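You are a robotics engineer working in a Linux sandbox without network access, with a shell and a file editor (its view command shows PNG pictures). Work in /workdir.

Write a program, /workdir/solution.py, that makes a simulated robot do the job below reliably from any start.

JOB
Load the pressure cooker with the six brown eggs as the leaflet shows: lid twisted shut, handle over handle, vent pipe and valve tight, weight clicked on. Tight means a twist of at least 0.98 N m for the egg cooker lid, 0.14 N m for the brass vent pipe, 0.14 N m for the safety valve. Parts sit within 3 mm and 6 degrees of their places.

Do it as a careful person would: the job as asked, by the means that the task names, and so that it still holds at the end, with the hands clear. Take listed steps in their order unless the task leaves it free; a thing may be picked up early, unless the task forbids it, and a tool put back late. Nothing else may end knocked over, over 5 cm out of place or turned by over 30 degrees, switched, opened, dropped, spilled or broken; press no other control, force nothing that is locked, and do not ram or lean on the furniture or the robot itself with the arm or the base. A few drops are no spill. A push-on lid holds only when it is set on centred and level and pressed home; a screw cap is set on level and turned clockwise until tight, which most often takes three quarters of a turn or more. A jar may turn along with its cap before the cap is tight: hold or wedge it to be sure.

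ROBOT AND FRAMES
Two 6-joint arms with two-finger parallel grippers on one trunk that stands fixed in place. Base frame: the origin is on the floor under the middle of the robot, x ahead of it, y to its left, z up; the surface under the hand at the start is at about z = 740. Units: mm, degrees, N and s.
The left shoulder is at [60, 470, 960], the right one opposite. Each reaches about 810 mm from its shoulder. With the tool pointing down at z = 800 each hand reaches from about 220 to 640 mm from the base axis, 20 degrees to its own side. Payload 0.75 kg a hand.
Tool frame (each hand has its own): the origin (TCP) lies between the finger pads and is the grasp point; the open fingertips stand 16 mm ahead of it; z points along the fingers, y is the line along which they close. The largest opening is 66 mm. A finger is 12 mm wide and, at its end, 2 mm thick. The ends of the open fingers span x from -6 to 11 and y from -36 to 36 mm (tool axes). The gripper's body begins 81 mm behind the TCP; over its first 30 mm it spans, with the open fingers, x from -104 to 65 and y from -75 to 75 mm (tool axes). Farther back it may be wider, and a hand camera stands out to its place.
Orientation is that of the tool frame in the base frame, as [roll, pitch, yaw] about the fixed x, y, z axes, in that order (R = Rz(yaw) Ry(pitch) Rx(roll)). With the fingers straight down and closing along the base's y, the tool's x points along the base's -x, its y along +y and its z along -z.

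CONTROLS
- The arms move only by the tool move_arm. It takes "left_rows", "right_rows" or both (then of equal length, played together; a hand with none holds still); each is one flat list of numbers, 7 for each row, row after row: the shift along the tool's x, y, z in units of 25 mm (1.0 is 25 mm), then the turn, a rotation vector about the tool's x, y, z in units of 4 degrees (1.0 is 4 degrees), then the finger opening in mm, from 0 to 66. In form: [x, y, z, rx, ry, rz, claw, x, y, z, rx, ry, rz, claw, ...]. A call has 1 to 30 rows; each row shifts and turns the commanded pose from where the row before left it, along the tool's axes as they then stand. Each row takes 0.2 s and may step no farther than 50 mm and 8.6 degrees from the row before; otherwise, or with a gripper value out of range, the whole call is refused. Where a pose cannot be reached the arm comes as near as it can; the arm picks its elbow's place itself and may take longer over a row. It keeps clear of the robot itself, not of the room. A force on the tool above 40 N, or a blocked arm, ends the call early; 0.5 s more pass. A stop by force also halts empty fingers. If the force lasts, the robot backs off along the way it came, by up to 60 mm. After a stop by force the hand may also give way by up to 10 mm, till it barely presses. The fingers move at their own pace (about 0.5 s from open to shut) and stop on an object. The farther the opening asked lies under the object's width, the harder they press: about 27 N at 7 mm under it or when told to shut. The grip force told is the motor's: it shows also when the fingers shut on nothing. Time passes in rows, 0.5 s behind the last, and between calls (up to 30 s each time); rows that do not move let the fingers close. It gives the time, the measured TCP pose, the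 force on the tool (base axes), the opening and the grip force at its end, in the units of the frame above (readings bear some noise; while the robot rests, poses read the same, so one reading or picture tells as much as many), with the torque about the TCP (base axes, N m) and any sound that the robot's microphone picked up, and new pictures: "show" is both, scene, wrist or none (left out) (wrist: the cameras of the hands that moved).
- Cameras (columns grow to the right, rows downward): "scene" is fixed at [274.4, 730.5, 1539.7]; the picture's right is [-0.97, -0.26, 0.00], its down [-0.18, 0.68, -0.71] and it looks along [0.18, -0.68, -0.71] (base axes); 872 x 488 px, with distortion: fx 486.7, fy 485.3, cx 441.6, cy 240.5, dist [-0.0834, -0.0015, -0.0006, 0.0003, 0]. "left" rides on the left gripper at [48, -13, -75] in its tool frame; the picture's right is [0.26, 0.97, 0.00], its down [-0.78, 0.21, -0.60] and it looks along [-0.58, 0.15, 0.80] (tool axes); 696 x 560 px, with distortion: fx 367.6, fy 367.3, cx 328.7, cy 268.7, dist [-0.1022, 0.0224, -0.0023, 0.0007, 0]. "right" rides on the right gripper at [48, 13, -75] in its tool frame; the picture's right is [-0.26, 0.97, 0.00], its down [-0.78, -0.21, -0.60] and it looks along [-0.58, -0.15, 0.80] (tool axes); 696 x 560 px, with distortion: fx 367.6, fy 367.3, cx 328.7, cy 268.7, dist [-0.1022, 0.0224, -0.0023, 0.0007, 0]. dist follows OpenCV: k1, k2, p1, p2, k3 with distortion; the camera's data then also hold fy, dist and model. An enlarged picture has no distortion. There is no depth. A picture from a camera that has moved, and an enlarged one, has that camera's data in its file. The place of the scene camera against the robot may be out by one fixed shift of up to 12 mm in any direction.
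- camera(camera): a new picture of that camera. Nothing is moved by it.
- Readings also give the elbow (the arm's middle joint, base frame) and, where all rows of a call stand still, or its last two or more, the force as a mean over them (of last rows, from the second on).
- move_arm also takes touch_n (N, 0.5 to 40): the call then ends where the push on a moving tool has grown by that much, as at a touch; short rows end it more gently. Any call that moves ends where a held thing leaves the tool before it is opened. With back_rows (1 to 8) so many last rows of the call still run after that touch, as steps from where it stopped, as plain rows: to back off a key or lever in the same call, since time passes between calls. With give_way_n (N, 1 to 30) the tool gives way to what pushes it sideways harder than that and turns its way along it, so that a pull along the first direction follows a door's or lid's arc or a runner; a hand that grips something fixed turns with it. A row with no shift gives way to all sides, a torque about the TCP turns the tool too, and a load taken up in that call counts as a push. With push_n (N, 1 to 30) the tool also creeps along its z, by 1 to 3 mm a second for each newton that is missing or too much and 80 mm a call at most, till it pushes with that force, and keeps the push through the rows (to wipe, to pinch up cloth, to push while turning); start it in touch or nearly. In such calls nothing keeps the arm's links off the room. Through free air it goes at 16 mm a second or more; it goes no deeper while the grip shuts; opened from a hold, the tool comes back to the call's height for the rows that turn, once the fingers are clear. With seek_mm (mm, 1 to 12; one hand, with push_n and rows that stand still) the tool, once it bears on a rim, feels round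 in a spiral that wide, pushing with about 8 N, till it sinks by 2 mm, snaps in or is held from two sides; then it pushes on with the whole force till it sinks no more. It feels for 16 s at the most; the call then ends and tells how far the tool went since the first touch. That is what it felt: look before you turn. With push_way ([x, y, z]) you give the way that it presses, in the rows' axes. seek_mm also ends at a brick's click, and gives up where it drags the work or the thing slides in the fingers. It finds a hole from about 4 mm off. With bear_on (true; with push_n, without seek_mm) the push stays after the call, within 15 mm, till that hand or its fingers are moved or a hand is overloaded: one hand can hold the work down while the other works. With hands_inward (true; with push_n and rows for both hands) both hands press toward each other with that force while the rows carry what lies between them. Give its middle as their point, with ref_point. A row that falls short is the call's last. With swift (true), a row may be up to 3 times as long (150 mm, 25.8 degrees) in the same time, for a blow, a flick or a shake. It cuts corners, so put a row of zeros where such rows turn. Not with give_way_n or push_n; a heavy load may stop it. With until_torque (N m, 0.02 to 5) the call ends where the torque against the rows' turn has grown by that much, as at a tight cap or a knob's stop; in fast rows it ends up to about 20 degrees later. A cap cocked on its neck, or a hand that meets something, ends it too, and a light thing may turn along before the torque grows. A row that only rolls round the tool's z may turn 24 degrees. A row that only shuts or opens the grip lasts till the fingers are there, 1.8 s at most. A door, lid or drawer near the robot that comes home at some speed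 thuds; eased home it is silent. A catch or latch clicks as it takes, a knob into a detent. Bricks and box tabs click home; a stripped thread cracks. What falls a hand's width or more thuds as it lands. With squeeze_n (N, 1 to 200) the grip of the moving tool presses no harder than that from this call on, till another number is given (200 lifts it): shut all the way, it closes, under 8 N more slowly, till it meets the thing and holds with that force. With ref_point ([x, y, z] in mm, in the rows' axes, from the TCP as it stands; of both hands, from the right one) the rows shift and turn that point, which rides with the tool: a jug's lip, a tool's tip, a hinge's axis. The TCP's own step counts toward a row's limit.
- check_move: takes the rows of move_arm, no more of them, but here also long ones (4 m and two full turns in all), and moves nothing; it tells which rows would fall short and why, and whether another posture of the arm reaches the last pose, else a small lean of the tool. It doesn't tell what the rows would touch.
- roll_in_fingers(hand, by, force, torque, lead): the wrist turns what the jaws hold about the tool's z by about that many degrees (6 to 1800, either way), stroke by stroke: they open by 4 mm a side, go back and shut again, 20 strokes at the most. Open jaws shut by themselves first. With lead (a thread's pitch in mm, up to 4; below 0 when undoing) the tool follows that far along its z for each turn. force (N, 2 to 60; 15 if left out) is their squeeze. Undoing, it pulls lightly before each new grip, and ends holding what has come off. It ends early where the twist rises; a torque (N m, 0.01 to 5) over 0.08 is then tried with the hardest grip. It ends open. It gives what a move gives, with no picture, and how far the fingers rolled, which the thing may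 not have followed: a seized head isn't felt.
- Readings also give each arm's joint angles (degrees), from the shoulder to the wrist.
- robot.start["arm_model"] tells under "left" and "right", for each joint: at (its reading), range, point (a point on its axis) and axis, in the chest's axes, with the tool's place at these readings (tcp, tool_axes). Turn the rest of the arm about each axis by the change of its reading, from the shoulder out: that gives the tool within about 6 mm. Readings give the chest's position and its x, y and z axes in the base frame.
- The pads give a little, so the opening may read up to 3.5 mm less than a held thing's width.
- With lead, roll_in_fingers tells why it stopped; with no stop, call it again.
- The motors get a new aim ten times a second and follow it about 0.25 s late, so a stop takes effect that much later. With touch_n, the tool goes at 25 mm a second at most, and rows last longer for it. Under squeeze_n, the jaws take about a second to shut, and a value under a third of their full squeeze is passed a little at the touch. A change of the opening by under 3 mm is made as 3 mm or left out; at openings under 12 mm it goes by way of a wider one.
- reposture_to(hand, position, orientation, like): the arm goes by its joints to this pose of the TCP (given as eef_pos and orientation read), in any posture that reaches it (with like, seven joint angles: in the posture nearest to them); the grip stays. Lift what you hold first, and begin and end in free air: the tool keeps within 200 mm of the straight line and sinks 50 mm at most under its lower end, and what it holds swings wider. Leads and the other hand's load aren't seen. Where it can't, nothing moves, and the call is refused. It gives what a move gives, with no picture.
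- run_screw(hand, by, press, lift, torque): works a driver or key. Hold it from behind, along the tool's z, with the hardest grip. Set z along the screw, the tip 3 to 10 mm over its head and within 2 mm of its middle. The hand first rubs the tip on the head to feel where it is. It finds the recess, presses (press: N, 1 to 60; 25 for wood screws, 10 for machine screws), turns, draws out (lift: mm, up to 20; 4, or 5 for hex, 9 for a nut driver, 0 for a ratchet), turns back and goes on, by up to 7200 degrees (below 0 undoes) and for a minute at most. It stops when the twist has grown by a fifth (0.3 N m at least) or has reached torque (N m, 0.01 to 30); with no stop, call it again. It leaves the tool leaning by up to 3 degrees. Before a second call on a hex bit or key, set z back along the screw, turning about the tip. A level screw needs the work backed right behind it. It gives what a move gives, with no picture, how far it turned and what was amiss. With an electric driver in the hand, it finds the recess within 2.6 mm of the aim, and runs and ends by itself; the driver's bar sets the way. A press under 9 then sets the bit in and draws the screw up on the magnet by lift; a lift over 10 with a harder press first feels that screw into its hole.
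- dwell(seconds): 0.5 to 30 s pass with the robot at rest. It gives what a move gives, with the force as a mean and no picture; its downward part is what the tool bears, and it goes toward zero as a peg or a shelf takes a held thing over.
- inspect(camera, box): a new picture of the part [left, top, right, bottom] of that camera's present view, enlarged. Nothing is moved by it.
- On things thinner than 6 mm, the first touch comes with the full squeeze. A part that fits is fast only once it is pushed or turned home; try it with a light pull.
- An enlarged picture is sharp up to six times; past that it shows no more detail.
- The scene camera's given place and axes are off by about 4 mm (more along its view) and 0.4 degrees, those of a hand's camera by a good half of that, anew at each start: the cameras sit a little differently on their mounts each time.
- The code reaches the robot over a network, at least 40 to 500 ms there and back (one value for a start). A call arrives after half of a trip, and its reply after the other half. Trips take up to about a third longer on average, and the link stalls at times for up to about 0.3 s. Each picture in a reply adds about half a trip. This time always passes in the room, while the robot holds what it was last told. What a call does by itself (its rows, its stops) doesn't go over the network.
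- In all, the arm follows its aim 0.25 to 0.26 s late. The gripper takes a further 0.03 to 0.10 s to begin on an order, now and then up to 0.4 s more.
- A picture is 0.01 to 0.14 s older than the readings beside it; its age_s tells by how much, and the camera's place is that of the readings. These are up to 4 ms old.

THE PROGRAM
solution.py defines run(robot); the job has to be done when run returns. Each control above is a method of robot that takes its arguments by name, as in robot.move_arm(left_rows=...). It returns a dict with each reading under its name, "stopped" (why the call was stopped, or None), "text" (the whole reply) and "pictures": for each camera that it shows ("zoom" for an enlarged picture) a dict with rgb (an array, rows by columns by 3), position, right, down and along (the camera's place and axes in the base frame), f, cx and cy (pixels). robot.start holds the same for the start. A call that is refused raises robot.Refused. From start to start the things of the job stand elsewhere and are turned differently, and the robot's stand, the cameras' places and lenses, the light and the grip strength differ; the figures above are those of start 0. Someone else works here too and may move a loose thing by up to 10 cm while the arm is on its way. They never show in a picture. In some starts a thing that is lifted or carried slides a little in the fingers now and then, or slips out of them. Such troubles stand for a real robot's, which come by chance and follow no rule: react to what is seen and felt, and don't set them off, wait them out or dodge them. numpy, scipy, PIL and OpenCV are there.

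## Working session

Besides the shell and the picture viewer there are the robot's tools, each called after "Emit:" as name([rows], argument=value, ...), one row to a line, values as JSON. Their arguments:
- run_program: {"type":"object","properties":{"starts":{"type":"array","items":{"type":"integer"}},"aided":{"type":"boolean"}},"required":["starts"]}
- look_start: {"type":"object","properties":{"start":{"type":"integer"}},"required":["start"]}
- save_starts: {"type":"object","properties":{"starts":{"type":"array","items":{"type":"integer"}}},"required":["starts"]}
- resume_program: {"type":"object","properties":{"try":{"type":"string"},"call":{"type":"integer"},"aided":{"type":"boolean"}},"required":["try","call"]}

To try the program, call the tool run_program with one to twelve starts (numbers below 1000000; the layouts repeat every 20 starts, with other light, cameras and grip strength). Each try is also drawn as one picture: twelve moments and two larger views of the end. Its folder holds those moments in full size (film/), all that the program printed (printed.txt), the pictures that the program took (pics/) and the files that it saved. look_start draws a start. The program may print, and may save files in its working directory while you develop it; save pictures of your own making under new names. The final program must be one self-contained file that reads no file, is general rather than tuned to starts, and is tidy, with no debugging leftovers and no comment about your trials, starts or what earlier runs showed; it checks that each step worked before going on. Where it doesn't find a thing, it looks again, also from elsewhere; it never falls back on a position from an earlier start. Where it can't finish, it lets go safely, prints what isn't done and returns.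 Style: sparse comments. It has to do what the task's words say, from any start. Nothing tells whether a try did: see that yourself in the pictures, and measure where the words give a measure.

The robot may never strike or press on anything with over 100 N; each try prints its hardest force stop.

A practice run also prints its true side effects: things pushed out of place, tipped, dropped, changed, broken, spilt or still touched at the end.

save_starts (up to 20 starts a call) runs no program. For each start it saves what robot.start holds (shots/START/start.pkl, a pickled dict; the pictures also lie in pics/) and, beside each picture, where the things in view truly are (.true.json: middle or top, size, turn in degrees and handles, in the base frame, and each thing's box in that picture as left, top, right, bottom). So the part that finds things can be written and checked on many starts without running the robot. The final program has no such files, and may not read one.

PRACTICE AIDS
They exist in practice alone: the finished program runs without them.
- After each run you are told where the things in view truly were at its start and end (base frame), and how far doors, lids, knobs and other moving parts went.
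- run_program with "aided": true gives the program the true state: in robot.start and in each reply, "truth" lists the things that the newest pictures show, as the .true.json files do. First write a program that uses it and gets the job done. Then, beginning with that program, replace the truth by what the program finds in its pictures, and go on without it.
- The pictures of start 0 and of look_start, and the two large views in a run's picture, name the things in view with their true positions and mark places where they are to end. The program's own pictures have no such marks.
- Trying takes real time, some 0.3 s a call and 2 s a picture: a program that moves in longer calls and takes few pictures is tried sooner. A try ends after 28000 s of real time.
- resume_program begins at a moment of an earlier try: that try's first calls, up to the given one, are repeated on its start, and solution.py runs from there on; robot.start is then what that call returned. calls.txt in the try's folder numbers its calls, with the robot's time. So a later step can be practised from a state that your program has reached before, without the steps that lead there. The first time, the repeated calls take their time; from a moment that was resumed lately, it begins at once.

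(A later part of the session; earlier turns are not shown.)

```bash
cd /workdir && cat src/e_arm.py
```

```text
# ---------------------------------------------------------------- arms

class Arm:
    """Moves the true tool pose: allows for joint offsets, sag and the joints' dead band."""

    JOINTS = [0, 1, 3, 4, 5, 6]
    BAND = np.array([0.27, 0.85, 0.5, 0.17, 0.1, 0.34])
    WRIST_FRICTION = 0.09
    FLEX = np.array([1.0] * 3 + [0.2] * 3)
    NOISE = np.array([0.55] * 3 + [0.12] * 3)

    def __init__(self, robot, side, world):
        self.robot, self.side, self.world = robot, side, world
        start, model = robot.start, robot.start['arm_model'][side]
        chest = frame(start['chest position'], np.array(start['chest axes']).T)
        self.zero, self.limits, points, axes = (np.array(model[key], float)[self.JOINTS]
                                                for key in ('at', 'range', 'point', 'axis'))
        self.points = apply(chest, points)
        self.axes = axes @ chest[:3, :3].T / norm(axes, axis=1)[:, None]
        self.tool = chest @ frame(model['tcp'], Rotation.from_matrix(np.array(model['tool_axes']).T).as_matrix())
        self.shoulder = self.points[1]
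        self.hand = np.sign(self.shoulder[1])
        self.offset = world.add([1.2, 1.2, 1.2, 2.5, 1.5, 2.0])
        self.flex = world.add(self.FLEX)
        self.seat = world.add([2.2] * 3 + [0.3] * 3)
        self.reading, self.load, self.snapped = self.tool, None, False
        self.read(start)
        camera = start['pictures'][side]
        view = Rotation.from_matrix(np.array([camera['right'], camera['down'], camera['along']]).T).as_matrix()
        self.mount = inverse(self.reading) @ frame(camera['position'], view)
        self.focal, self.centre = camera['f'], np.array([camera['cx'], camera['cy']])
        self.size = np.array(camera['rgb'].shape[1::-1])
        self.jaws = Thing(world, 'fingers', [])
        self.jaws.put(self.pose, 0, 0, 0, 0, self)
        self.jaws.shown, self.opening = False, 66.0
        self.drift = np.r_[0, -0.5, 0, -0.5, 0, 0, self.BAND]
        self.drift_cover = np.diag(np.r_[np.full(6, 0.4), 0.25 * self.BAND] ** 2)
        self.command, self.slack, self.synced = self.reading, np.zeros(6), True
        self.drags = [4.0]
        world.arms.append(self)

    def forward(self, q):
        """Tool pose and Jacobian."""
        chain, axes, points = np.eye(4), np.empty((6, 3)), np.empty((6, 3))
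        for j in range(6):
            axes[j], points[j] = chain[:3, :3] @ self.axes[j], apply(chain, self.points[j])
            turn = rot(self.axes[j] * (q[j] - self.zero[j]))
            chain = chain @ frame(self.points[j] - turn @ self.points[j], turn)
        pose = chain @ self.tool
        return pose, np.vstack([np.radians(np.cross(axes, pose[:3, 3] - points)).T, axes.T])

    def solve(self, pose, q):
        for _ in range(30):
            reached, jacobian = self.forward(q)
            error = between(reached, pose)
            if np.abs(error).max() < 0.02:
                return q
            step = np.linalg.solve(jacobian.T @ jacobian + 1e-4 * np.eye(6), jacobian.T @ error)
            q = q + step * min(1, 25 / np.abs(step).max())
        return None

    def posture(self, pose, margin=0.0):
        """Joint readings that put the true tool at `pose` with the elbow up, or None."""
        wrist = apply(pose, [0, 0, -200]) - self.shoulder
        if not 200 < norm(wrist) < 600 - margin:
            return None
        pose = nudged(pose, -self.world.state[self.flex])
        outward = bearing(wrist)
        seed = np.array([-self.hand * outward, 20, 90, 0, 70, self.hand * wrap(bearing(-pose[:3, 0]) - outward)])
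        q = self.solve(pose, seed)
        if q is None:
            return None
        q = wrap(q - self.world.state[self.offset])
        inside = np.all((q > self.limits[:, 0] + 3) & (q < self.limits[:, 1] - 3))
        return q if inside and q[2] > 15 and q[4] > 15 and abs(q[3]) < 80 else None

    def read(self, reply):
        key = self.side + '_'
        axes = Rotation.from_euler('xyz', reply[key + 'orientation'], degrees=True).as_matrix()
        before, self.reading = self.reading, frame(reply[key + 'eef_pos'], axes)
        way = between(before, self.reading)
        self.world.reset(self.flex, self.FLEX, np.exp(-(norm(way[:3]) + 2 * norm(way[3:])) / 400))
        joints = np.array(reply[key + 'joint angles'], float)[self.JOINTS]
        refined = self.solve(self.reading, joints)
        self.q = joints if refined is None or np.abs(refined - joints).max() > 1 else refined
        self.gap, self.force = reply[key + 'finger_gap'], np.array(reply[key + 'force'])
        self.moment = np.array(reply[key + 'moment'])
        self.reply = reply  # dev
        self.snapped = self.snapped or 'snap' in reply['text'].partition('heard:')[2]

    def linked(self):
        """True tool pose, and how it depends on the filter's state."""
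        state = self.world.state
        pose, jacobian = self.forward(self.q + state[self.offset])
        link = np.zeros((6, len(state)))
        link[:, self.offset], link[:, self.flex] = jacobian, np.eye(6)
        return nudged(pose, state[self.flex]), link

    @property
    def pose(self):
        return self.linked()[0]

    @property
    def place(self):
        return self.pose[:3, 3]

    def camera_seat(self):
        return nudged(self.mount, self.world.state[self.seat])

    @property
    def camera(self):
        return self.pose @ self.camera_seat()

    def picture(self):
        """A new picture with the fingers masked. They also show how the camera sits."""
        picture = Picture(self.robot.camera(camera=self.side)['pictures'][self.side])
        if self.gap > 62 and not self.load:
            self.jaws.shape = [Wire(on_finger(edge, side, self.gap), closed=False)
                               for edge in FINGER_EDGES for side in (1, -1)]
            self.world.track(self, self.jaws, picture, 0.8)
        return self.masked(picture)

    def enlargement(self, place, pixels_per_mm=2.6):
        seen = apply(inverse(self.camera), place)
        half = self.size / 2 * min(0.95, self.focal / seen[2] / pixels_per_mm)
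        middle = np.clip(self.centre + self.focal * seen[:2] / seen[2], half, self.size - 1 - half)
        box = [int(v) for v in (*(middle - half), *(middle + half))]
        return self.masked(Picture(self.robot.inspect(camera=self.side, box=box)['pictures']['zoom']))

    def masked(self, picture):
        for piece in FINGER_BULK:
            for side in (1, -1):
                picture.block(apply(inverse(self.camera_seat()), on_finger(piece, side, self.gap)))
        return picture

    def learn(self, command, travel):
        """Updates sag and dead band from how far the joints stopped short of their command."""
        back = inverse(self.forward(self.q)[1])
        field = np.minimum(travel / 120 + 0.03, 3) * np.array([1.3] * 3 + [0.2] * 3) ** 2
        keep = np.r_[np.ones(6), np.full(6, np.exp(-travel / 600))]
        self.drift[6:] = self.BAND + keep[6:] * (self.drift[6:] - self.BAND)
        self.drift_cover *= np.outer(keep, keep)
        self.drift_cover[:6, :6] += back * field @ back.T
        self.drift_cover[6:, 6:] += np.diag((1 - keep[6:] ** 2) * (0.25 * self.BAND) ** 2)
        link = np.hstack([np.eye(6), np.diag(self.slack)])
        noise = back * self.NOISE ** 2 @ back.T + np.diag((self.BAND * (np.abs(self.slack) < 1)) ** 2)
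        gain = self.drift_cover @ link.T @ inverse(link @ self.drift_cover @ link.T + noise)
        self.drift += gain @ (command - self.q - link @ self.drift)
        self.drift_cover -= gain @ link @ self.drift_cover

    def loosen(self, degrees):
        self.drift_cover[:6, :6] += np.diag((degrees * np.array([0.2, 1, 1, 0.7, 0.7, 0.2])) ** 2)

    def aim(self, q):
        return q + self.drift[:6] + self.drift[6:] * self.slack

    def resync(self):
        """The robot has set its own aim: the next free move tells where that lies."""
        self.command, self.slack, self.synced = self.reading, np.zeros(6), False

    def send(self, poses, **options):
        """Plays commanded poses. True if the call ran through."""
        for first in range(0, len(poses), 30):
            rows, last = [], self.command
            for pose in poses[first:first + 30]:
                step = both(last[:3, :3].T) @ between(last, pose)
                rows += [*(step[:3] / 25), *(step[3:] / 4), self.opening]
                last = pose
            reply = self.robot.move_arm(**{self.side + '_rows': [float(v) for v in rows]}, **options)
            self.command = last
            for arm in self.world.arms:
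                arm.read(reply)
            stopped = reply['stopped'] or 'out of reach' in reply['text']
            if stopped:
                self.resync()
            for arm in self.world.arms:
                if arm.load and not arm.holding:
                    raise Mishap(f'the {arm.load.name} slipped out')
            if stopped:
                return False
        return True

    @property
    def holding(self):
        return self.gap > self.held_gap - 5

    @property
    def support(self):
        """Upward force on the hand beyond the friction of a descent."""
        return self.force[2] - np.percentile(self.drags[-9:], 70)

    def follow(self, path, touch=None, **options):
        """Takes the joints along `path`. With `touch`, False if that many newtons hold the hand up."""
        poses, last, start = [self.command], self.q, self.reading
        for q in path:
            self.slack = np.clip(self.slack + (q - last) / 0.12, -1, 1)
            pose, last = self.forward(self.aim(q))[0], q
            step = between(poses[-1], pose)
            parts = int(max(norm(step[:3]) / 48, norm(step[3:]) / 8.3)) + 1
            poses += [nudged(poses[-1], step * k / parts) for k in range(1, parts)] + [pose]
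        through = self.send(poses[1:], **options)
        if not through and touch is None:
            raise Mishap(f'the {self.side} arm was stopped on its way')
        end = self.forward(last)[0]
        way, self.lag = between(start, end), between(self.reading, end)
        if touch is None and self.force @ self.lag[:3] < -250:
            self.relax()
            raise Mishap(f'the {self.side} arm has met something')
        free = through and (touch is None or self.support < touch)
        if free and self.synced:
            self.learn(self.aim(last), norm(way[:3]) + 2 * norm(way[3:]))
            if way[2] < -2 * span(way) - 3 and (touch is None or self.support < 1):
                self.drags.append(self.force[2])
        elif free and touch is None:
            self.command, self.synced = self.forward(self.aim(self.q))[0], True
            self.loosen(0.2)
        return free

    def go(self, pose, speed=40.0, **options):
        """Moves the true tool in a straight line to `pose`, `speed` mm a row at most."""
        goal = self.posture(pose)
        if goal is None:
            raise Mishap(f'the {self.side} hand cannot reach {pose[:3, 3].round()}')
        start, end = self.forward(self.q)[0], self.forward(goal)[0]
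        via = [self.forward(self.q + (goal - self.q) * t)[0] for t in np.linspace(0, 1, 5)]
        turn = sum(norm(between(a, b)[3:]) for a, b in zip(via, via[1:]))
        count = int(1.25 * max(norm(end[:3, 3] - start[:3, 3]) / speed, turn / min(7.5, speed / 3))) + 1
        path = []
        for t in np.arange(1, count + 1) / count:
            t -= 0.04 * np.sin(2 * np.pi * t)
            q = self.q + (goal - self.q) * t
            on_line = self.solve(frame(start[:3, 3] * (1 - t) + end[:3, 3] * t, self.forward(q)[0][:3, :3]), q)
            path.append(q if on_line is None else on_line)
        return self.follow(path, **options)

    def haul(self, poses):
        """Goes through `poses` against the drag of what the hand pushes along."""
        path = [self.posture(pose) for pose in poses]
        if any(q is None for q in path):
            raise Mishap(f'the {self.side} hand cannot follow that path')
        self.follow(path, touch=-np.inf)

    def near(self, pose):
        """`pose`, drawn towards the shoulder as far as it takes to reach it."""
        for _ in range(20):
            if self.posture(pose, 4) is not None:
                break
            pose = moved(pose, 8 * heading(bearing(self.shoulder - pose[:3, 3])))
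        return pose

    def rise(self, height, speed=20.0):
        if height > 0:
            self.go(self.near(moved(self.pose, height * UP)), speed)

    def lower(self, pose, beyond=0.0, step=8.0, touch=3.0):
        """Comes straight down to `pose`, or `beyond` it, in short steps. False where it meets something."""
        height = self.place[2] - pose[2, 3]
        ups = np.linspace(height, -beyond, int(max(height + beyond, 0) / step) + 2)[1:]
        for count, up in enumerate([*ups, *[-beyond] * 3]):
            if count >= len(ups) and self.lag[2] > -2:
                break
            if not self.go(moved(pose, up * UP), 5, touch=touch):
                return False
        return True

    def settle(self, pose, tolerance=1.0):
        """Corrects until the tool stands at `pose`."""
        for _ in range(5):
            error = between(self.pose, pose)
            if span(error) < tolerance and abs(error[2]) < 1.5 * tolerance:
                return
            self.go(pose, 5)

    def relax(self):
        """Takes the strain off the joints, so that the hand stays put when it lets go."""
        if self.synced:
            self.slack = np.zeros(6)
            self.send([self.forward(self.aim(self.q))[0]])

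    def strain(self, rise):
        """Aims so much higher while something may hold the hand. Returns how far it went."""
        before = self.place[2]
        self.go(moved(self.pose, rise * UP), touch=-np.inf)
        return self.place[2] - before

    def press(self, force):
        self.send([self.command] * 12, push_n=force)
        self.resync()

    def roll(self, angle, step=23.0, **options):
        """Turns the wrist alone, clockwise as the hand looks. False if the turn was stopped."""
        rows = int(abs(angle) / step) + 1
        self.slack[5] = -np.sign(angle)
        return self.send([self.command @ flat([0, 0, 0], angle * (k + 1) / rows) for k in range(rows)], **options)

    def wrench(self, angle):
        """Rolls on a little. Returns the torque that it takes."""
        self.slack[5] = -1
        self.send([self.command @ flat([0, 0, 0], angle)] * 5)
        return -self.moment @ self.pose[:3, 2] - self.WRIST_FRICTION

    def carrying(self, place, yaw):
        """The tool pose, with its -x along `yaw`, that holds the load upright at `place`."""
        grip = inverse(self.load.local)
        return flat(place, yaw - bearing(-grip[:3, 0])) @ grip

    def bulk(self, gap):
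        """Points all over the hand and its load, in tool axes."""
        load = [apply(self.load.local, solid.points[::3] * [part, part, 1])
                for solid in self.load.solids for part in np.linspace(0.5, 1, 6)] if self.load else []
        return np.vstack([hand_points(gap), *load])

    def take(self, thing):
        self.load, self.held_gap, self.empty_drags = thing, self.gap, self.drags
        self.drags = [np.median(self.drags[-9:]) - thing.heft]
        self.loosen(0.2 * thing.heft)

    def unload(self):
        self.loosen(0.2 * self.load.heft)
        self.load, self.drags = None, self.empty_drags

    def fingers(self, opening, rows=1, **options):
        self.opening = float(opening)
        self.send([self.command] * rows, **options)

    def shut(self, squeeze):
        self.fingers(0, squeeze_n=squeeze)
        for _ in range(4):
            before = self.gap
            self.fingers(0, 2)
            if abs(self.gap - before) < 0.4:
                break
```

```bash
cd /workdir && cat src/f_cell.py
```

```text
# ---------------------------------------------------------------- looking and handling

class Cell:
    """Both arms and the parts, with what every step needs: looking, reaching, gripping."""

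    # x, y (towards the arm's own side), z, yaw and lean of the hand; the first four are always taken
    VIEWS = [(330, 290, 1060, 0, 0), (370, 150, 1050, -35, 8), (450, 250, 1020, -75, 10), (440, 230, 1020, 70, -10),
             (460, 280, 1050, 0, 0), (350, 400, 1030, 0, 0), (350, 160, 1030, 0, 0), (480, 400, 1030, -40, 0),
             (400, 330, 980, 30, -10), (380, 100, 1040, -60, 5)]

    def __init__(self, robot):
        self.robot, self.world = robot, World()
        world = self.world
        self.left, self.right = Arm(robot, 'left', world), Arm(robot, 'right', world)
        self.pot = Thing(world, 'pot', POT, period=360)
        self.lid = Thing(world, 'lid', LID, period=360, width=27.5, heft=3)
        self.rack = Thing(world, 'rack', RACK, period=60, width=21, heft=1.2)
        self.eggs = [Thing(world, 'egg', EGG, 33, tint=RED, width=42, squeeze=8, heft=0.6) for _ in range(6)]
        self.pipe = Thing(world, 'vent pipe', PIPE, STAND_TOP, tint=YELLOW, width=22.5)
        self.valve = Thing(world, 'safety valve', VALVE, STAND_TOP, 60, RED, width=23.5)
        self.weight = Thing(world, 'weight', WEIGHT, tint=BLACK, width=27, heft=0.7)
        self.parts = [self.pot, self.lid, self.rack, *self.eggs, self.pipe, self.valve, self.weight]
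        for part in (self.pipe, self.valve):
            part.stand = Thing(world, 'stand', STAND)
        self.view, self.lost = None, []

    # ------------------------------------------------------------ looking

    def look(self, arm):
        """Takes a picture and refines all that it shows. Returns the things seen."""
        self.view = arm.picture()
        things = sorted(self.world.present(), key=lambda thing: (not thing.carried, -thing.radius))
        for thing in things:
            thing.disturb(0.1 * thing.carried)
        return [thing for thing in things if thing.watched and self.world.track(arm, thing, self.view)]

    def sees(self, arm, thing=None):
        """Looks, and tells whether the thing or a large part in it shows. The hand's load has to."""
        for _ in range(2):
            seen = self.look(arm)
            if not arm.load or arm.load in seen:
                return any(other is thing or other.holder is thing and other.radius > 50 for other in seen)
        raise Mishap(f'the {arm.load.name} does not sit well in the hand')

    def scan(self, arm, thing, around, reach):
        """Searches the last picture. For a small thing, the patches of its colour are enlarged."""
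        if not thing.tint:
            return bool(self.world.search(arm, [thing], self.view, around, reach))
        camera, spots = arm.camera, []
        others = [other for other in self.world.present() if other is not thing and not other.carried]
        for ray in self.view.patches(thing.tint, 1.5 * thing.radius / norm(around - camera[:3, 3]))[:30]:
            line = apply(camera, np.arange(50, 700, 2)[:, None] * ray / norm(ray))
            heights = np.array([line[:, 2] - BOARD] + [other.distance(line) for other in others])
            hit = (heights.min(0) < 1).argmax()
            under, spot = heights[:, hit].argmin(), line[max(0, hit - int(thing.width / 4))]
            if hit and within_table(spot) and span(spot - around) < reach and not (under and others[under - 1].tint):
                spots.append(spot)
        return any(self.world.tumbled(arm, thing, arm.enlargement(spot), spot) for spot in spots[:3])

    def view_from(self, arm, number):
        x, y, z, yaw, lean = self.VIEWS[number]
        self.travel(arm, down([x, y * arm.hand, z], yaw * arm.hand, lean))

    def survey(self):
        self.park(self.left)
        for arm, kinds in ((self.right, [[self.rack], [self.pot], self.eggs]),
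                           (self.left, [[self.lid], [self.valve], [self.weight], [self.pipe]])):
            for number in range(len(self.VIEWS)):
                if number >= 4 and all(thing.base is not None for kind in kinds for thing in kind):
                    break
                self.view_from(arm, number)
                self.look(arm)
                for kind in kinds:
                    missing = [thing for thing in kind if thing.base is None]
                    if missing and not self.world.search(arm, missing, self.view, arm.place, 400) and number >= 3:
                        self.scan(arm, missing[0], np.r_[arm.place[:2], BOARD], 400)
            self.park(arm)
        missing = [part.name for part in self.parts if part.base is None]
        if missing:
            raise Trouble('not found: ' + ', '.join(missing))
        self.eggs.sort(key=lambda egg: -span(egg.place - self.right.shoulder))
        for part in self.parts:
            part.home = self.footing(part)

    def find(self, arm, thing):
        """Looks at a thing. If it is not where it was, looks around for it and returns False."""
        before = thing.place
        if self.sees(arm, thing):
            return norm(thing.place - before) < 12
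        if not self.scan(arm, thing, before, 135):
            self.hunt(arm, thing, before)
        return False

    def hunt(self, arm, thing, around):
        outward = bearing(around - arm.shoulder)
        for yaw, back in ((0, 50), (70, 50), (-70, 50), (0, 150), (140, 40), (-140, 40), (0, -40)):
            self.travel(arm, arm.near(down([*(around - back * heading(outward + yaw))[:2], 1010], outward + yaw)))
            if self.sees(arm, thing) or self.scan(arm, thing, around, 180):
                return
        for number in range(len(self.VIEWS)):
            self.view_from(arm, number)
            if self.sees(arm, thing) or self.scan(arm, thing, around, 400):
                return
        raise Trouble(f'the {thing.name} cannot be found')

    # ------------------------------------------------------------ getting there

    def travel(self, arm, pose, speed=40.0):
        """Goes up, over everything, and down to `pose`."""
        top = max([BOARD] + [thing.heights()[1] for thing in self.world.present() if not thing.carried])
        height = top + 20 - min((arm.bulk(arm.gap) @ end[2, :3]).min() for end in (arm.pose, pose))
        if span(pose[:3, 3] - arm.place) > 12 or norm(between(arm.pose, pose)[3:]) > 8:
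            arm.rise(height - arm.place[2], 0.6 * speed)
            if pose[2, 3] < height:
                arm.go(arm.near(moved(pose, (height - pose[2, 3]) * UP)), speed)
        arm.go(pose, speed)

    def bring(self, arm, pose, target, speed):
        """Travels to `pose()`, which depends on the target's place, until the target is seen there."""
        for _ in range(4):
            self.travel(arm, pose(), speed)
            if self.find(arm, target):
                return
        raise Mishap(f'the {target.name} does not stay in place')

    def park(self, arm):
        pose = down([260, 400 * arm.hand, 1060], 0)
        if norm(between(arm.pose, pose)) > 15:
            arm.rise(980 - arm.place[2])
            arm.go(pose)

    def watch(self, arm, place, yaw, away=290, height=1020):
        """Brings a free hand to where its camera overlooks `place` along `yaw`."""
        arm.opening = 66.0
        self.travel(arm, arm.near(down([*(place - away * heading(yaw))[:2], height], yaw, 10)))

    def room(self, arm, pose, gap, thing, lift):
        """How far the hand stays from everything else on its way to `pose`; -inf if out of reach."""
        stops = [pose] + [standoff(pose, back) for back in (45, 85) if tilt(pose) > STEEP]
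        if any(arm.posture(stop, 8) is None for stop in stops) or arm.posture(moved(pose, lift * UP), 4) is None:
            return -np.inf
        bulk = arm.bulk(gap)
        points = np.vstack([apply(stop, bulk) + rise * UP for stop in stops for rise in range(0, 121, 20)])
        rooms = [other.distance(points).min() for other in self.world.present()
                 if other not in (thing, thing.stand) and not other.carried]
        return min(apply(pose, bulk[bulk[:, 2] < -40])[:, 2].min() - BOARD, *rooms)

    def choose(self, arm, thing, grips, gap, lift):
        """The first of the grips (poses relative to the thing) that is in reach and has room."""
        rooms = []
        for grip in grips:
            rooms.append(self.room(arm, self.footing(thing) @ grip, gap, thing, lift))
            if rooms[-1] > 6:
                break
        if max(rooms) < 0:
            raise Mishap(f'there is no way to take the {thing.name}')
        return grips[np.argmax(rooms)]

    @staticmethod
    def footing(thing):
        """Level axes at the thing; for a fallen one at its waist, with x towards its top."""
        if thing.fallen:
            return flat(apply(thing.pose, thing.waist), bearing(thing.pose[:3, 2]) * (slant(thing.pose) < 160))
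        return flat(thing.place, thing.yaw if thing.period else 0)

    # ------------------------------------------------------------ gripping

    def reach(self, arm, thing, grips, gap, lift):
        """Brings the open fingers round a thing, looking at it on the way down."""
        fallen = thing.fallen

        def hand(back):
            return standoff(self.footing(thing) @ grip, back)

        for _ in range(5):
            if thing.fallen != fallen:
                break
            grip = self.choose(arm, thing, grips, gap, lift)
            arm.opening = 66.0
            self.travel(arm, arm.near(hand(85)))
            if not self.find(arm, thing) or thing.fallen != fallen:
                continue
            arm.opening = gap
            arm.go(hand(45), 20)
            if not self.find(arm, thing):
                continue
            if arm.lower(hand(0)) or arm.place[2] < hand(0)[2, 3] + 2.5:
                return
            arm.rise(50)
            thing.disturb()
        raise Mishap(f'the hand does not get to the {thing.name}')

    def grasp(self, arm, thing, grips, width, lift):
        self.reach(arm, thing, grips, min(66, width + 16), lift)
        arm.shut(thing.squeeze)
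        if abs(arm.gap - width) > 4:
            thing.disturb()
            if thing.tint and not thing.holder:
                self.lose(arm, thing)
            raise Mishap(f'the grip on the {thing.name} missed')

    def pick(self, arm, thing, grips, lift):
        self.grasp(arm, thing, grips, thing.width, lift)
        if not (thing.holder or thing.fallen):
            thing.home = self.footing(thing)
            if thing.stand:
                thing.stand.put(thing.home, 1.5, 0)
        thing.put(thing.pose, 1.5, 2, 1.5, 1.5, arm)
        arm.take(thing)
        self.note('gripped', thing)  # dev
        arm.rise(lift, 12)
        self.sees(arm)
        self.note('lifted', thing)  # dev

    def release(self, arm, opening, onto=None, shift=1.5, turn=2.0, rise=1.5, lean=0.3):
        """Opens the hand on a thing that has been set down."""
        thing = arm.load
        thing.put(flat(thing.place, thing.yaw), shift, turn, rise, lean, onto)
        arm.unload()
        arm.fingers(opening, 3)

    # ------------------------------------------------------------ putting things right

    def lose(self, arm, thing):
        """Notes a thing that has to be looked for, somewhere under the place where it last was."""
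        if thing.tint or span(thing.place - self.pot.place) > 40:
            thing.put(flat([*thing.place[:2], BOARD + thing.rest], thing.yaw), 4, 4, 2, 2)
        else:
            seat = LID_SEAT if thing is self.lid else FLOOR
            thing.put(flat(self.pot.place + seat * UP, thing.yaw), 5, 4, 5, 3, self.pot)
        thing.shown = not thing.tint
        self.lost.append((arm, thing))

    def home(self, thing):
        return thing.stand.place if thing.stand in self.world.present() else thing.home[:3, 3]

    def set_home(self, arm):
        """Lowers the load upright onto the place it first came from."""
        thing = arm.load
        first = bearing(-(thing.home @ inverse(thing.local))[:3, 0])

        def hand(height, yaw):
            return arm.carrying(self.home(thing) + height * UP, yaw)

        for yaw in sorted(first + np.arange(-180, 180, 15), key=lambda yaw: abs(yaw - first)):
            if self.room(arm, hand(0, yaw), thing.width + 16, thing, 60) > 2:
                break
        else:
            raise Mishap(f'there is no room to put the {thing.name} back')
        self.travel(arm, arm.near(hand(55, yaw)), 20)
        for attempt in range(3):
            self.look(arm)
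            arm.go(hand(28, yaw), 8)
            self.look(arm)
            self.note('over home', thing)  # dev
            if arm.lower(hand(13, yaw)):
                arm.settle(hand(12, yaw))
                arm.lower(hand(0, yaw), 6, 3)
            self.note(f'home {thing.place - self.home(thing)}', thing)  # dev
            if not thing.stand or thing.place[2] < self.home(thing)[2] + STUD / 2:
                return

    def let_go(self, arm):
        if arm.load:
            self.lose(arm, arm.load)
            arm.unload()
        arm.relax()
        arm.fingers(min(66, max(arm.gap + 16, 36)), 3)
        arm.rise(min(60, 1000 - arm.place[2]), 10)
        arm.opening = 66.0

    def recover(self):
        """Leaves both hands empty and clear of the work."""
        for arm in (self.right, self.left):
            try:
                if arm.load and arm.holding:
                    self.set_home(arm)
            except Mishap:
                with suppress(Mishap):
                    arm.lower(moved(arm.pose, (BOARD - arm.load.heights()[0]) * UP))
            self.let_go(arm)
            self.park(arm)

    def retrieve(self):
        """Finds what got lost, and stands up what has fallen."""
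        for _ in range(5):
            while self.lost:
                arm, thing = self.lost[-1]
                self.hunt(arm, thing, thing.place)
                thing.shown = True
                self.lost.pop()
                self.note('found', thing)  # dev
                if not thing.fallen:
                    self.park(arm)
            for thing in self.parts:
                if thing.fallen:
                    self.stand_up(self.right if thing in self.eggs else self.left, thing)
                    break
            else:
                return
        raise Mishap('a part stays on its side')

    def stand_up(self, arm, thing):
        """Takes a fallen thing home upright, or else lays it on a clear place from where that can be done."""
        angle, footing = slant(thing.pose), self.footing(thing)

        def grip(lean, flip=0):
            return down([0, 0, 0], 180, lean) @ flat([0, 0, 0.17 * thing.width - 17.5], flip) @ frame([-3, 0, 0])

        def free(pose):
            return self.room(arm, pose, thing.width + 16, thing, 60) > 5

        leans = sorted(range(-45, 56, 5), key=lambda lean: abs(lean - min(angle / 2 + 5, 50)))
        takes = [(flat([0, 0, 0], turn), grip(lean, flip)) for flip in (0, 180) for lean in leans
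                 for turn in range(0, 360, 360 if angle < 160 else 45)]
        takes = [(turn, held) for turn, held in takes if free(footing @ turn @ held)]
        upright = [flat(self.home(thing) + thing.waist, yaw) @ frame(axes=rot([0, -angle, 0]))
                   for yaw in range(0, 360, 20)]
        for (turn, held), goal in product(takes, upright):
            if free(goal @ held):
                print('stand up', angle, tilt(held), tilt(goal @ held))  # dev
                self.pick(arm, thing, [turn @ held], 50)
                self.set_home(arm)
                return self.let_go(arm)
        vacant = (self.rack if arm is self.right else self.lid).home[:3, 3] + thing.width / 2 * UP
        for yaw, offset in product((0, 20, -20, 40, -40, 60, -60), sorted(grid(50, 50), key=norm)):
            lying = flat(vacant + offset, bearing(arm.shoulder - vacant) + yaw)
            if all(free(lying @ flat([0, 0, 0], play) @ grip(50)) for play in (-20, 20)):
                for turn, held in takes:
                    goal = lying @ frame(axes=rot([0, 90 - angle, 0])) @ held
                    if free(goal):
                        print('lay down', angle, tilt(held), tilt(goal), lying[:3, 3], yaw)  # dev
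                        self.pick(arm, thing, [turn @ held], 50)
                        self.travel(arm, moved(goal, 30 * UP), 20)
                        arm.lower(goal, 8, 4)
                        return self.let_go(arm)
        raise Trouble(f'the fallen {thing.name} cannot be taken')
```

```bash
cd /workdir && cat src/d_world.py
```

```text
# ---------------------------------------------------------------- the estimate

class Fit(namedtuple('Fit', 'share surprise count whole state cover')):
    """Share of the visible edge points that match, share of the thing in view, and the estimate it gives."""

    def merit(self):
        return self.share - self.surprise / 150


class Thing:
    """A part with its estimated pose: in the base frame, or relative to the hand or part that holds it."""

    def __init__(self, world, name, shape, rest=0.0, period=0, tint=None, width=0.0, squeeze=200, heft=0.3):
        self.world, self.name, self.shape, self.rest = world, name, shape, rest
        self.period, self.tint, self.width, self.squeeze, self.heft = period, tint, width, squeeze, heft
        self.home, self.stand = None, None
        self.slot = world.add(np.ones(6))
        self.base, self.holder, self.shown, self.watched = None, None, True, True
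        self.solids = [piece for piece in shape if isinstance(piece, Solid)]
        self.radius = self.solids[0].radius if self.solids else 60.0
        world.things.append(self)

    def put(self, pose, shift, turn, rise=0.4, lean=0.2, holder=None):
        self.base, self.holder = inverse(holder.pose) @ pose if holder else pose, holder
        self.world.reset(self.slot, [shift, shift, rise, lean, lean, turn])

    def disturb(self, scale=1.0):
        """Allows for the thing, and what it rests on, having moved a little."""
        if self.carried:
            self.world.loosen(self.slot, scale * np.array([3, 1, 5, 3, 6, 3]))
        elif self.holder:
            self.world.loosen(self.slot, scale * np.array([1, 1, 1, 0.5, 0.5, 4]))
            self.holder.disturb(scale)
        else:
            self.world.loosen(self.slot, scale * np.array([4, 4, 0, 0, 0, 3]))

    @property
    def carried(self):
        return isinstance(self.holder, Arm)

    @property
    def fallen(self):
        return bool(self.tint) and not self.holder and slant(self.pose) > (10 if self.footed else 30)

    @property
    def footed(self):
        return self.shape is not EGG

    @property
    def waist(self):
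        return self.solids[0].middle + 1.5 * UP

    @property
    def local(self):
        return nudged(self.base, self.world.state[self.slot])

    @property
    def pose(self):
        return self.holder.pose @ self.local if self.holder else self.local

    @property
    def place(self):
        return self.pose[:3, 3]

    @property
    def yaw(self):
        return bearing(self.pose[:3, 0])

    def linked(self):
        """The pose, and how it depends on the filter's state."""
        link = np.zeros((6, len(self.world.state)))
        link[:, self.slot] = np.eye(6)
        if not self.holder:
            return self.local, link
        hand, hand_link = self.holder.linked()
        pose = hand @ self.local
        return pose, both(hand[:3, :3]) @ link + lever(pose[:3, 3] - hand[:3, 3]) @ hand_link

    def heights(self):
        heights = apply(self.pose, np.vstack([solid.points for solid in self.solids]))[:, 2]
        return heights.min(), heights.max()

    def distance(self, points):
        points = apply(inverse(self.pose), points)
        return np.min([solid.distance(points) for solid in self.solids], axis=0)


class World:
    """Kalman filter over the arms' errors and the things' poses, fed by edge fits."""

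    SPACING = 7

    def __init__(self):
        self.state, self.cover, self.things, self.arms = np.zeros(0), np.zeros((0, 0)), [], []
        self.scatter, self.dice = self.add(np.ones(6)), np.random.default_rng(0)

    def add(self, deviations):
        slot = slice(len(self.state), len(self.state) + 6)
        self.state, self.cover = np.pad(self.state, (0, 6)), np.pad(self.cover, (0, 6))
        self.reset(slot, deviations)
        return slot

    def reset(self, slot, deviations, keep=0.0):
        self.state[slot] *= keep
        self.cover[slot] *= keep
        self.cover[:, slot] *= keep
        self.loosen(slot, np.sqrt(1 - keep ** 2) * np.array(deviations, float))

    def loosen(self, slot, deviations):
        self.cover[slot, slot] += np.diag(np.array(deviations, float) ** 2)

    def pin(self, thing, place):
        """Takes it as measured that the thing sits level at `place` on its holder."""
        rows = slice(thing.slot.start, thing.slot.stop - 1)
        gain = self.cover[:, rows] @ inverse(self.cover[rows, rows] + np.diag([0.5, 0.5, 0.3, 0.1, 0.1]) ** 2)
        self.state = self.state + gain @ between(thing.local, flat(place, bearing(thing.local[:3, 0])))[:5]
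        self.cover = self.cover - gain @ self.cover[rows]

    def present(self):
        return [thing for thing in self.things if thing.base is not None and thing.shown]

    def relative(self, arm, thing):
        """Pose of the thing in the camera, and how its twist depends on the state."""
        (hand, hand_link), (pose, link), seat = arm.linked(), thing.linked(), arm.camera_seat()
        link = both(hand[:3, :3].T) @ (link - lever(pose[:3, 3] - hand[:3, 3]) @ hand_link)
        in_hand = inverse(hand) @ pose
        link[:, arm.seat] = -lever(in_hand[:3, 3] - seat[:3, 3])
        link = both(seat[:3, :3].T) @ link
        link[:, self.scatter] = np.eye(6)
        return nudged(inverse(seat) @ in_hand, self.state[self.scatter]), link

    def edges(self, arm, thing, picture):
        """The thing's edge points in its own axes: tangents, which of them show, which tell its yaw, weight."""
        eye, pose = arm.camera[:3, 3], thing.pose
        points, tangents, centred, spacing = outline(thing.shape, apply(inverse(pose), eye), self.SPACING / picture.focal)
        shown = np.ones(len(points), bool)
        for other in self.present():
            if other is not thing:
                back = inverse(other.pose)
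                there, eye_there = apply(back @ pose, points), apply(back, eye)
                for solid in other.solids:
                    shown &= ~solid.hides(eye_there, there)
        return points, tangents, shown, ~centred, spacing * picture.focal / self.SPACING

    def fit(self, arm, thing, picture, start=0.0):
        """Fits the thing's edges, beginning the twist `start` away from the estimate, which stays as it is."""
        self.reset(self.scatter, np.zeros(6))
        ray = self.relative(arm, thing)[0][:3, 3]
        self.loosen(self.scatter, [0.15 + norm(ray) / 1500] * 3 + [0.25] * 3)
        self.cover[:3, :3] += np.outer(ray, ray) * (0.002 + 0.3 * norm(ray) / picture.focal / thing.radius) ** 2
        prior, result = self.state.copy(), Fit(0.0, 0.0, 0, 0.0, None, None)
        self.state[self.scatter] = start
        for step, reach in enumerate((6, 4, 3, 2, 2)):
            pose, link = self.relative(arm, thing)
            if step % 2 == 0:
                points, tangents, free, telling, weight = self.edges(arm, thing, picture)
            seen = apply(pose, points)
            shown = free & picture.shows(seen)
            if shown.sum() < 20:
                break
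            seen = seen[shown]
            normals = picture.normals(seen, tangents[shown] @ pose[:3, :3].T)
            offsets = picture.offsets(seen, normals, reach)
            weights = weight * np.nan_to_num(1 / (1 + (offsets / (0.4 + reach / 4)) ** 2) ** 2)
            slope = np.c_[normals, -(normals * seen[:, :2]).sum(1) / seen[:, 2]] * picture.focal / seen[:, 2:]
            slope = np.c_[slope, np.radians(np.cross(seen - pose[:3, 3], slope))]
            information = slope.T * weights @ slope
            pull = slope.T @ (weights * np.nan_to_num(offsets)) + information @ link @ (self.state - prior)
            spread = link @ self.cover @ link.T
            blend = inverse(np.eye(6) + information @ spread)
            gain = self.cover @ link.T @ blend
            self.state = prior + gain @ pull
        else:
            match = (np.abs(offsets) < 1.3) & (picture.closeness(seen, normals, 2.5) > 0)
            self.last = seen, match  # dev
            share, whole = match.sum() / (len(match) + 6), shown.mean()
            if thing.period:
                whole = min(whole, shown[telling].mean())
                share = min(share, (match[telling[shown]].sum() + 8) / (telling[shown].sum() + 8) + 0.1)
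            result = Fit(share, blend @ pull @ spread @ blend @ pull, len(match), whole, self.state,
                         self.cover - gain @ information @ link @ self.cover)
        self.state = prior
        return result

    def rate(self, view, thing, picture, pose, shifts, turns=(0,), any_yaw=False):
        """How well the outline lies on the picture's edges, for each turn and shift from `pose`."""
        points, tangents, keep, _ = outline(thing.shape, inverse(view @ pose)[:3, 3], 10 / picture.focal)
        if any_yaw and thing.radius > 50:
            keep |= keep.sum() < 25
            points, tangents = points[keep][::1 + keep.sum() // 120], tangents[keep][::1 + keep.sum() // 120]
        rates = []
        for angle in turns:
            seen_pose = view @ pose @ flat([0, 0, 0], angle)
            seen = apply(seen_pose, points)
            near = picture.closeness(seen + (shifts @ view[:3, :3].T)[:, None],
                                     picture.normals(seen, tangents @ seen_pose[:3, :3].T), 4.5)
            rates.append(self.score(near))
        return np.array(rates)

    @staticmethod
    def score(near):
        return np.nansum(near, 1) / (0.8 * np.isfinite(near).sum(1) + 0.2 * near.shape[1] + 3)

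    def guesses(self, arm, thing, picture, around, reach, turn, count):
        """Poses near `around` where the thing's outline lies best on the picture's edges."""
        view = inverse(arm.camera)
        rate = partial(self.rate, view, thing, picture)
        found, tile = [], min(reach, 45)
        for block in grid(reach + tile - 1, 2 * tile):
            pose = moved(around, block)
            seen = apply(view, pose[:3, 3])
            if reach > tile and not (within_table(pose[:3, 3]) and span(seen) < 1.4 * seen[2] and norm(seen) < 650):
                continue
            shifts = grid(tile, min(tile, 2.5 * norm(seen) / picture.focal))
            rates = rate(pose, shifts, any_yaw=turn > 4)[0]
            for _ in range(min(count, 6)):
                best = shifts[rates.argmax()]
                found.append((rates.max(), moved(pose, best)))
                rates[norm(shifts - best, axis=1) < 8] = 0
        found = sorted(found, key=lambda item: -item[0])[:2 * count]
        if thing.period and turn > 1:
            turn, fine = min(turn, thing.period / 2), np.arange(-10, 10.1, 1.25)
            fine, shifts = fine[np.abs(fine) <= turn], grid(2, 2)
            for k, (_, pose) in enumerate(found):
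                options = []
                for angle in np.arange(-((turn + 9) // 20), (turn + 9) // 20 + 1) * 20:
                    rates = rate(pose @ flat([0, 0, 0], angle), shifts, fine)
                    i, j = np.unravel_index(rates.argmax(), rates.shape)
                    options.append((rates.max(), moved(pose, shifts[j]) @ flat([0, 0, 0], angle + fine[i])))
                found[k] = max(options, key=lambda item: item[0])
        return [pose for merit, pose in sorted(found, key=lambda item: -item[0])[:count] if merit > 0.15]

    def accept(self, fit, trust=1.0):
        """Takes a fit in; `trust` is the chance that it is right."""
        change = fit.state - self.state
        cover = trust * fit.cover + (1 - trust) * (self.cover + trust * np.outer(change, change))
        self.state, self.cover = self.state + trust * change, (cover + cover.T) / 2

    def likely(self, arm, thing, picture):
        """Twists within the present doubt that lay the thing's outline well on the picture's edges."""
        self.reset(self.scatter, [0.4] * 3 + [0.3] * 3)
        pose, link = self.relative(arm, thing)
        points, tangents, free, _, _ = self.edges(arm, thing, picture)
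        points, tangents = ((part[free] @ pose[:3, :3].T)[::1 + free.sum() // 150] for part in (points, tangents))
        normals = picture.normals(points + pose[:3, 3], tangents)
        root = np.linalg.cholesky(link @ self.cover @ link.T)
        draws = np.zeros((1, 6))
        for spread, reach, keep in ((1.3, 7, 16), (0.45, 4.5, 8), (0.2, 3, 6), (0.08, 2, 4)):
            draws = draws[:, None] + spread * self.dice.normal(size=(len(draws), 1200 // len(draws), 6))
            twists = draws.reshape(-1, 6) @ root.T
            turns = Rotation.from_rotvec(twists[:, 3:], degrees=True).as_matrix()
            near = picture.closeness(points @ turns.swapaxes(1, 2) + (pose[:3, 3] + twists[:, :3])[:, None], normals, reach)
            rates = self.score(near).reshape(draws.shape[:2]) - (draws ** 2).sum(2) / 300
            if len(draws) > 1:
                best = np.arange(len(draws)), rates.argmax(1)
                draws, rates = draws[best], rates[best]
            draws = draws.reshape(-1, 6)[np.argsort(-rates.ravel())[:keep]]
        return draws @ root.T

    def best_fit(self, arm, thing, picture):
        """The best fit within the estimate's present doubt."""
        fit = self.fit(arm, thing, picture)
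        if fit.share > 0.85:
            return fit
        return max([fit] + [self.fit(arm, thing, picture, start) for start in self.likely(arm, thing, picture)],
                   key=Fit.merit)

    def track(self, arm, thing, picture, least=0.5):
        """Refines a thing that is about where it should be. Returns whether it was seen, None if hidden."""
        pose = inverse(arm.camera) @ thing.pose
        if not (pose[2, 3] > 0 and norm(pose[:3, 3]) < 350 + 3 * thing.radius):
            return None
        points, _, free, _, _ = self.edges(arm, thing, picture)
        if (free & picture.shows(apply(pose, points))).sum() < 24:
            return None
        fit = self.best_fit(arm, thing, picture)
        if fit.merit() < 0.72 and thing.shown and (thing.holder is arm or not thing.carried):
            cover = self.cover.copy()
            thing.disturb()
            wider = self.best_fit(arm, thing, picture)
            if wider.share > 0.72 and wider.surprise > 20:
                self.loosen(arm.offset, np.full(6, 0.7))
                wider = self.best_fit(arm, thing, picture)
            self.cover = cover
            if wider.count >= 40 and wider.merit() > max(0.62, fit.merit() + 0.16):
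                fit = wider
        seen = fit.share >= least and fit.surprise < 30
        self.report('track', arm, thing, picture, fit, seen)  # dev
        if seen:
            self.accept(fit, min(1, (fit.share - 0.38) / 0.27))
        return seen

    def search(self, arm, things, picture, around, reach, least=0.6):
        """Looks for things of one kind that stand on the board near `around`. Returns those found."""
        things, found = list(things), []
        around = flat([*around[:2], BOARD + things[0].rest])
        for pose in self.guesses(arm, things[0], picture, around, reach, 180, 2 + 3 * len(things)):
            thing = things[len(found)]
            if any(span(other.place - pose[:3, 3]) < 0.75 * (other.radius + thing.radius)
                   for other in self.present() if other not in [*things[len(found):], thing.stand] and not other.holder):
                continue
            before = thing.base, thing.holder, self.state.copy(), self.cover.copy()
            thing.put(pose, 50, 20)
            fit = self.fit(arm, thing, picture)
            seen = fit.share >= least and fit.surprise < 30 and fit.whole > 0.5
            self.report('search', arm, thing, picture, fit, seen)  # dev
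            if seen:
                self.accept(fit)
                found.append(thing)
                if len(found) == len(things):
                    break
            else:
                thing.base, thing.holder, self.state, self.cover = before
        return found

    def tumbled(self, arm, thing, picture, spot):
        """Looks for a small thing that lies any way up with its middle near `spot`."""
        view, before = inverse(arm.camera), (thing.base, thing.holder, self.state.copy(), self.cover.copy())
        shifts, rated, fitted = grid(thing.radius, 3 * norm(apply(view, spot)) / picture.focal), [], []
        for axes in [axes for axes in WAYS_UP if thing.footed or axes[2, 2] > -0.4]:
            for turn in range(0, thing.period or 1, 20):
                pose = frame(spot, axes) @ flat(-thing.solids[0].middle, turn)
                rates = self.rate(view, thing, picture, pose, shifts)[0]
                rated.append((rates.max(), moved(pose, shifts[rates.argmax()])))
        for _, pose in sorted(rated, key=lambda item: -item[0])[:12]:
            for _ in range(2):
                thing.put(pose, 20, 15, 7, 15)
                fit = self.fit(arm, thing, picture)
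                pose = nudged(pose, fit.state[thing.slot]) if fit.count else pose
            fitted.append((fit.merit() * min(1, fit.whole / 0.7), pose))
        merit, pose = max(fitted, key=lambda item: item[0])
        self.fitted = fitted  # dev
        if slant(pose) < 10 and thing.footed:
            thing.put(flat(pose[:3, 3], bearing(pose[:3, 0])), 20, 15, 7, 1.5)
        else:
            thing.put(pose, 20, 15, 7, 15)
        fit = self.fit(arm, thing, picture)
        seen = merit > 0.58 and fit.share > 0.5 and all(
            norm(other.place - thing.place) > 30 for other in self.present()
            if other is not thing and other.shape is thing.shape)
        self.report('tumbled', arm, thing, picture, fit, seen)  # dev
        if seen:
            self.accept(fit)
        else:
            thing.base, thing.holder, self.state, self.cover = before
        return seen
```

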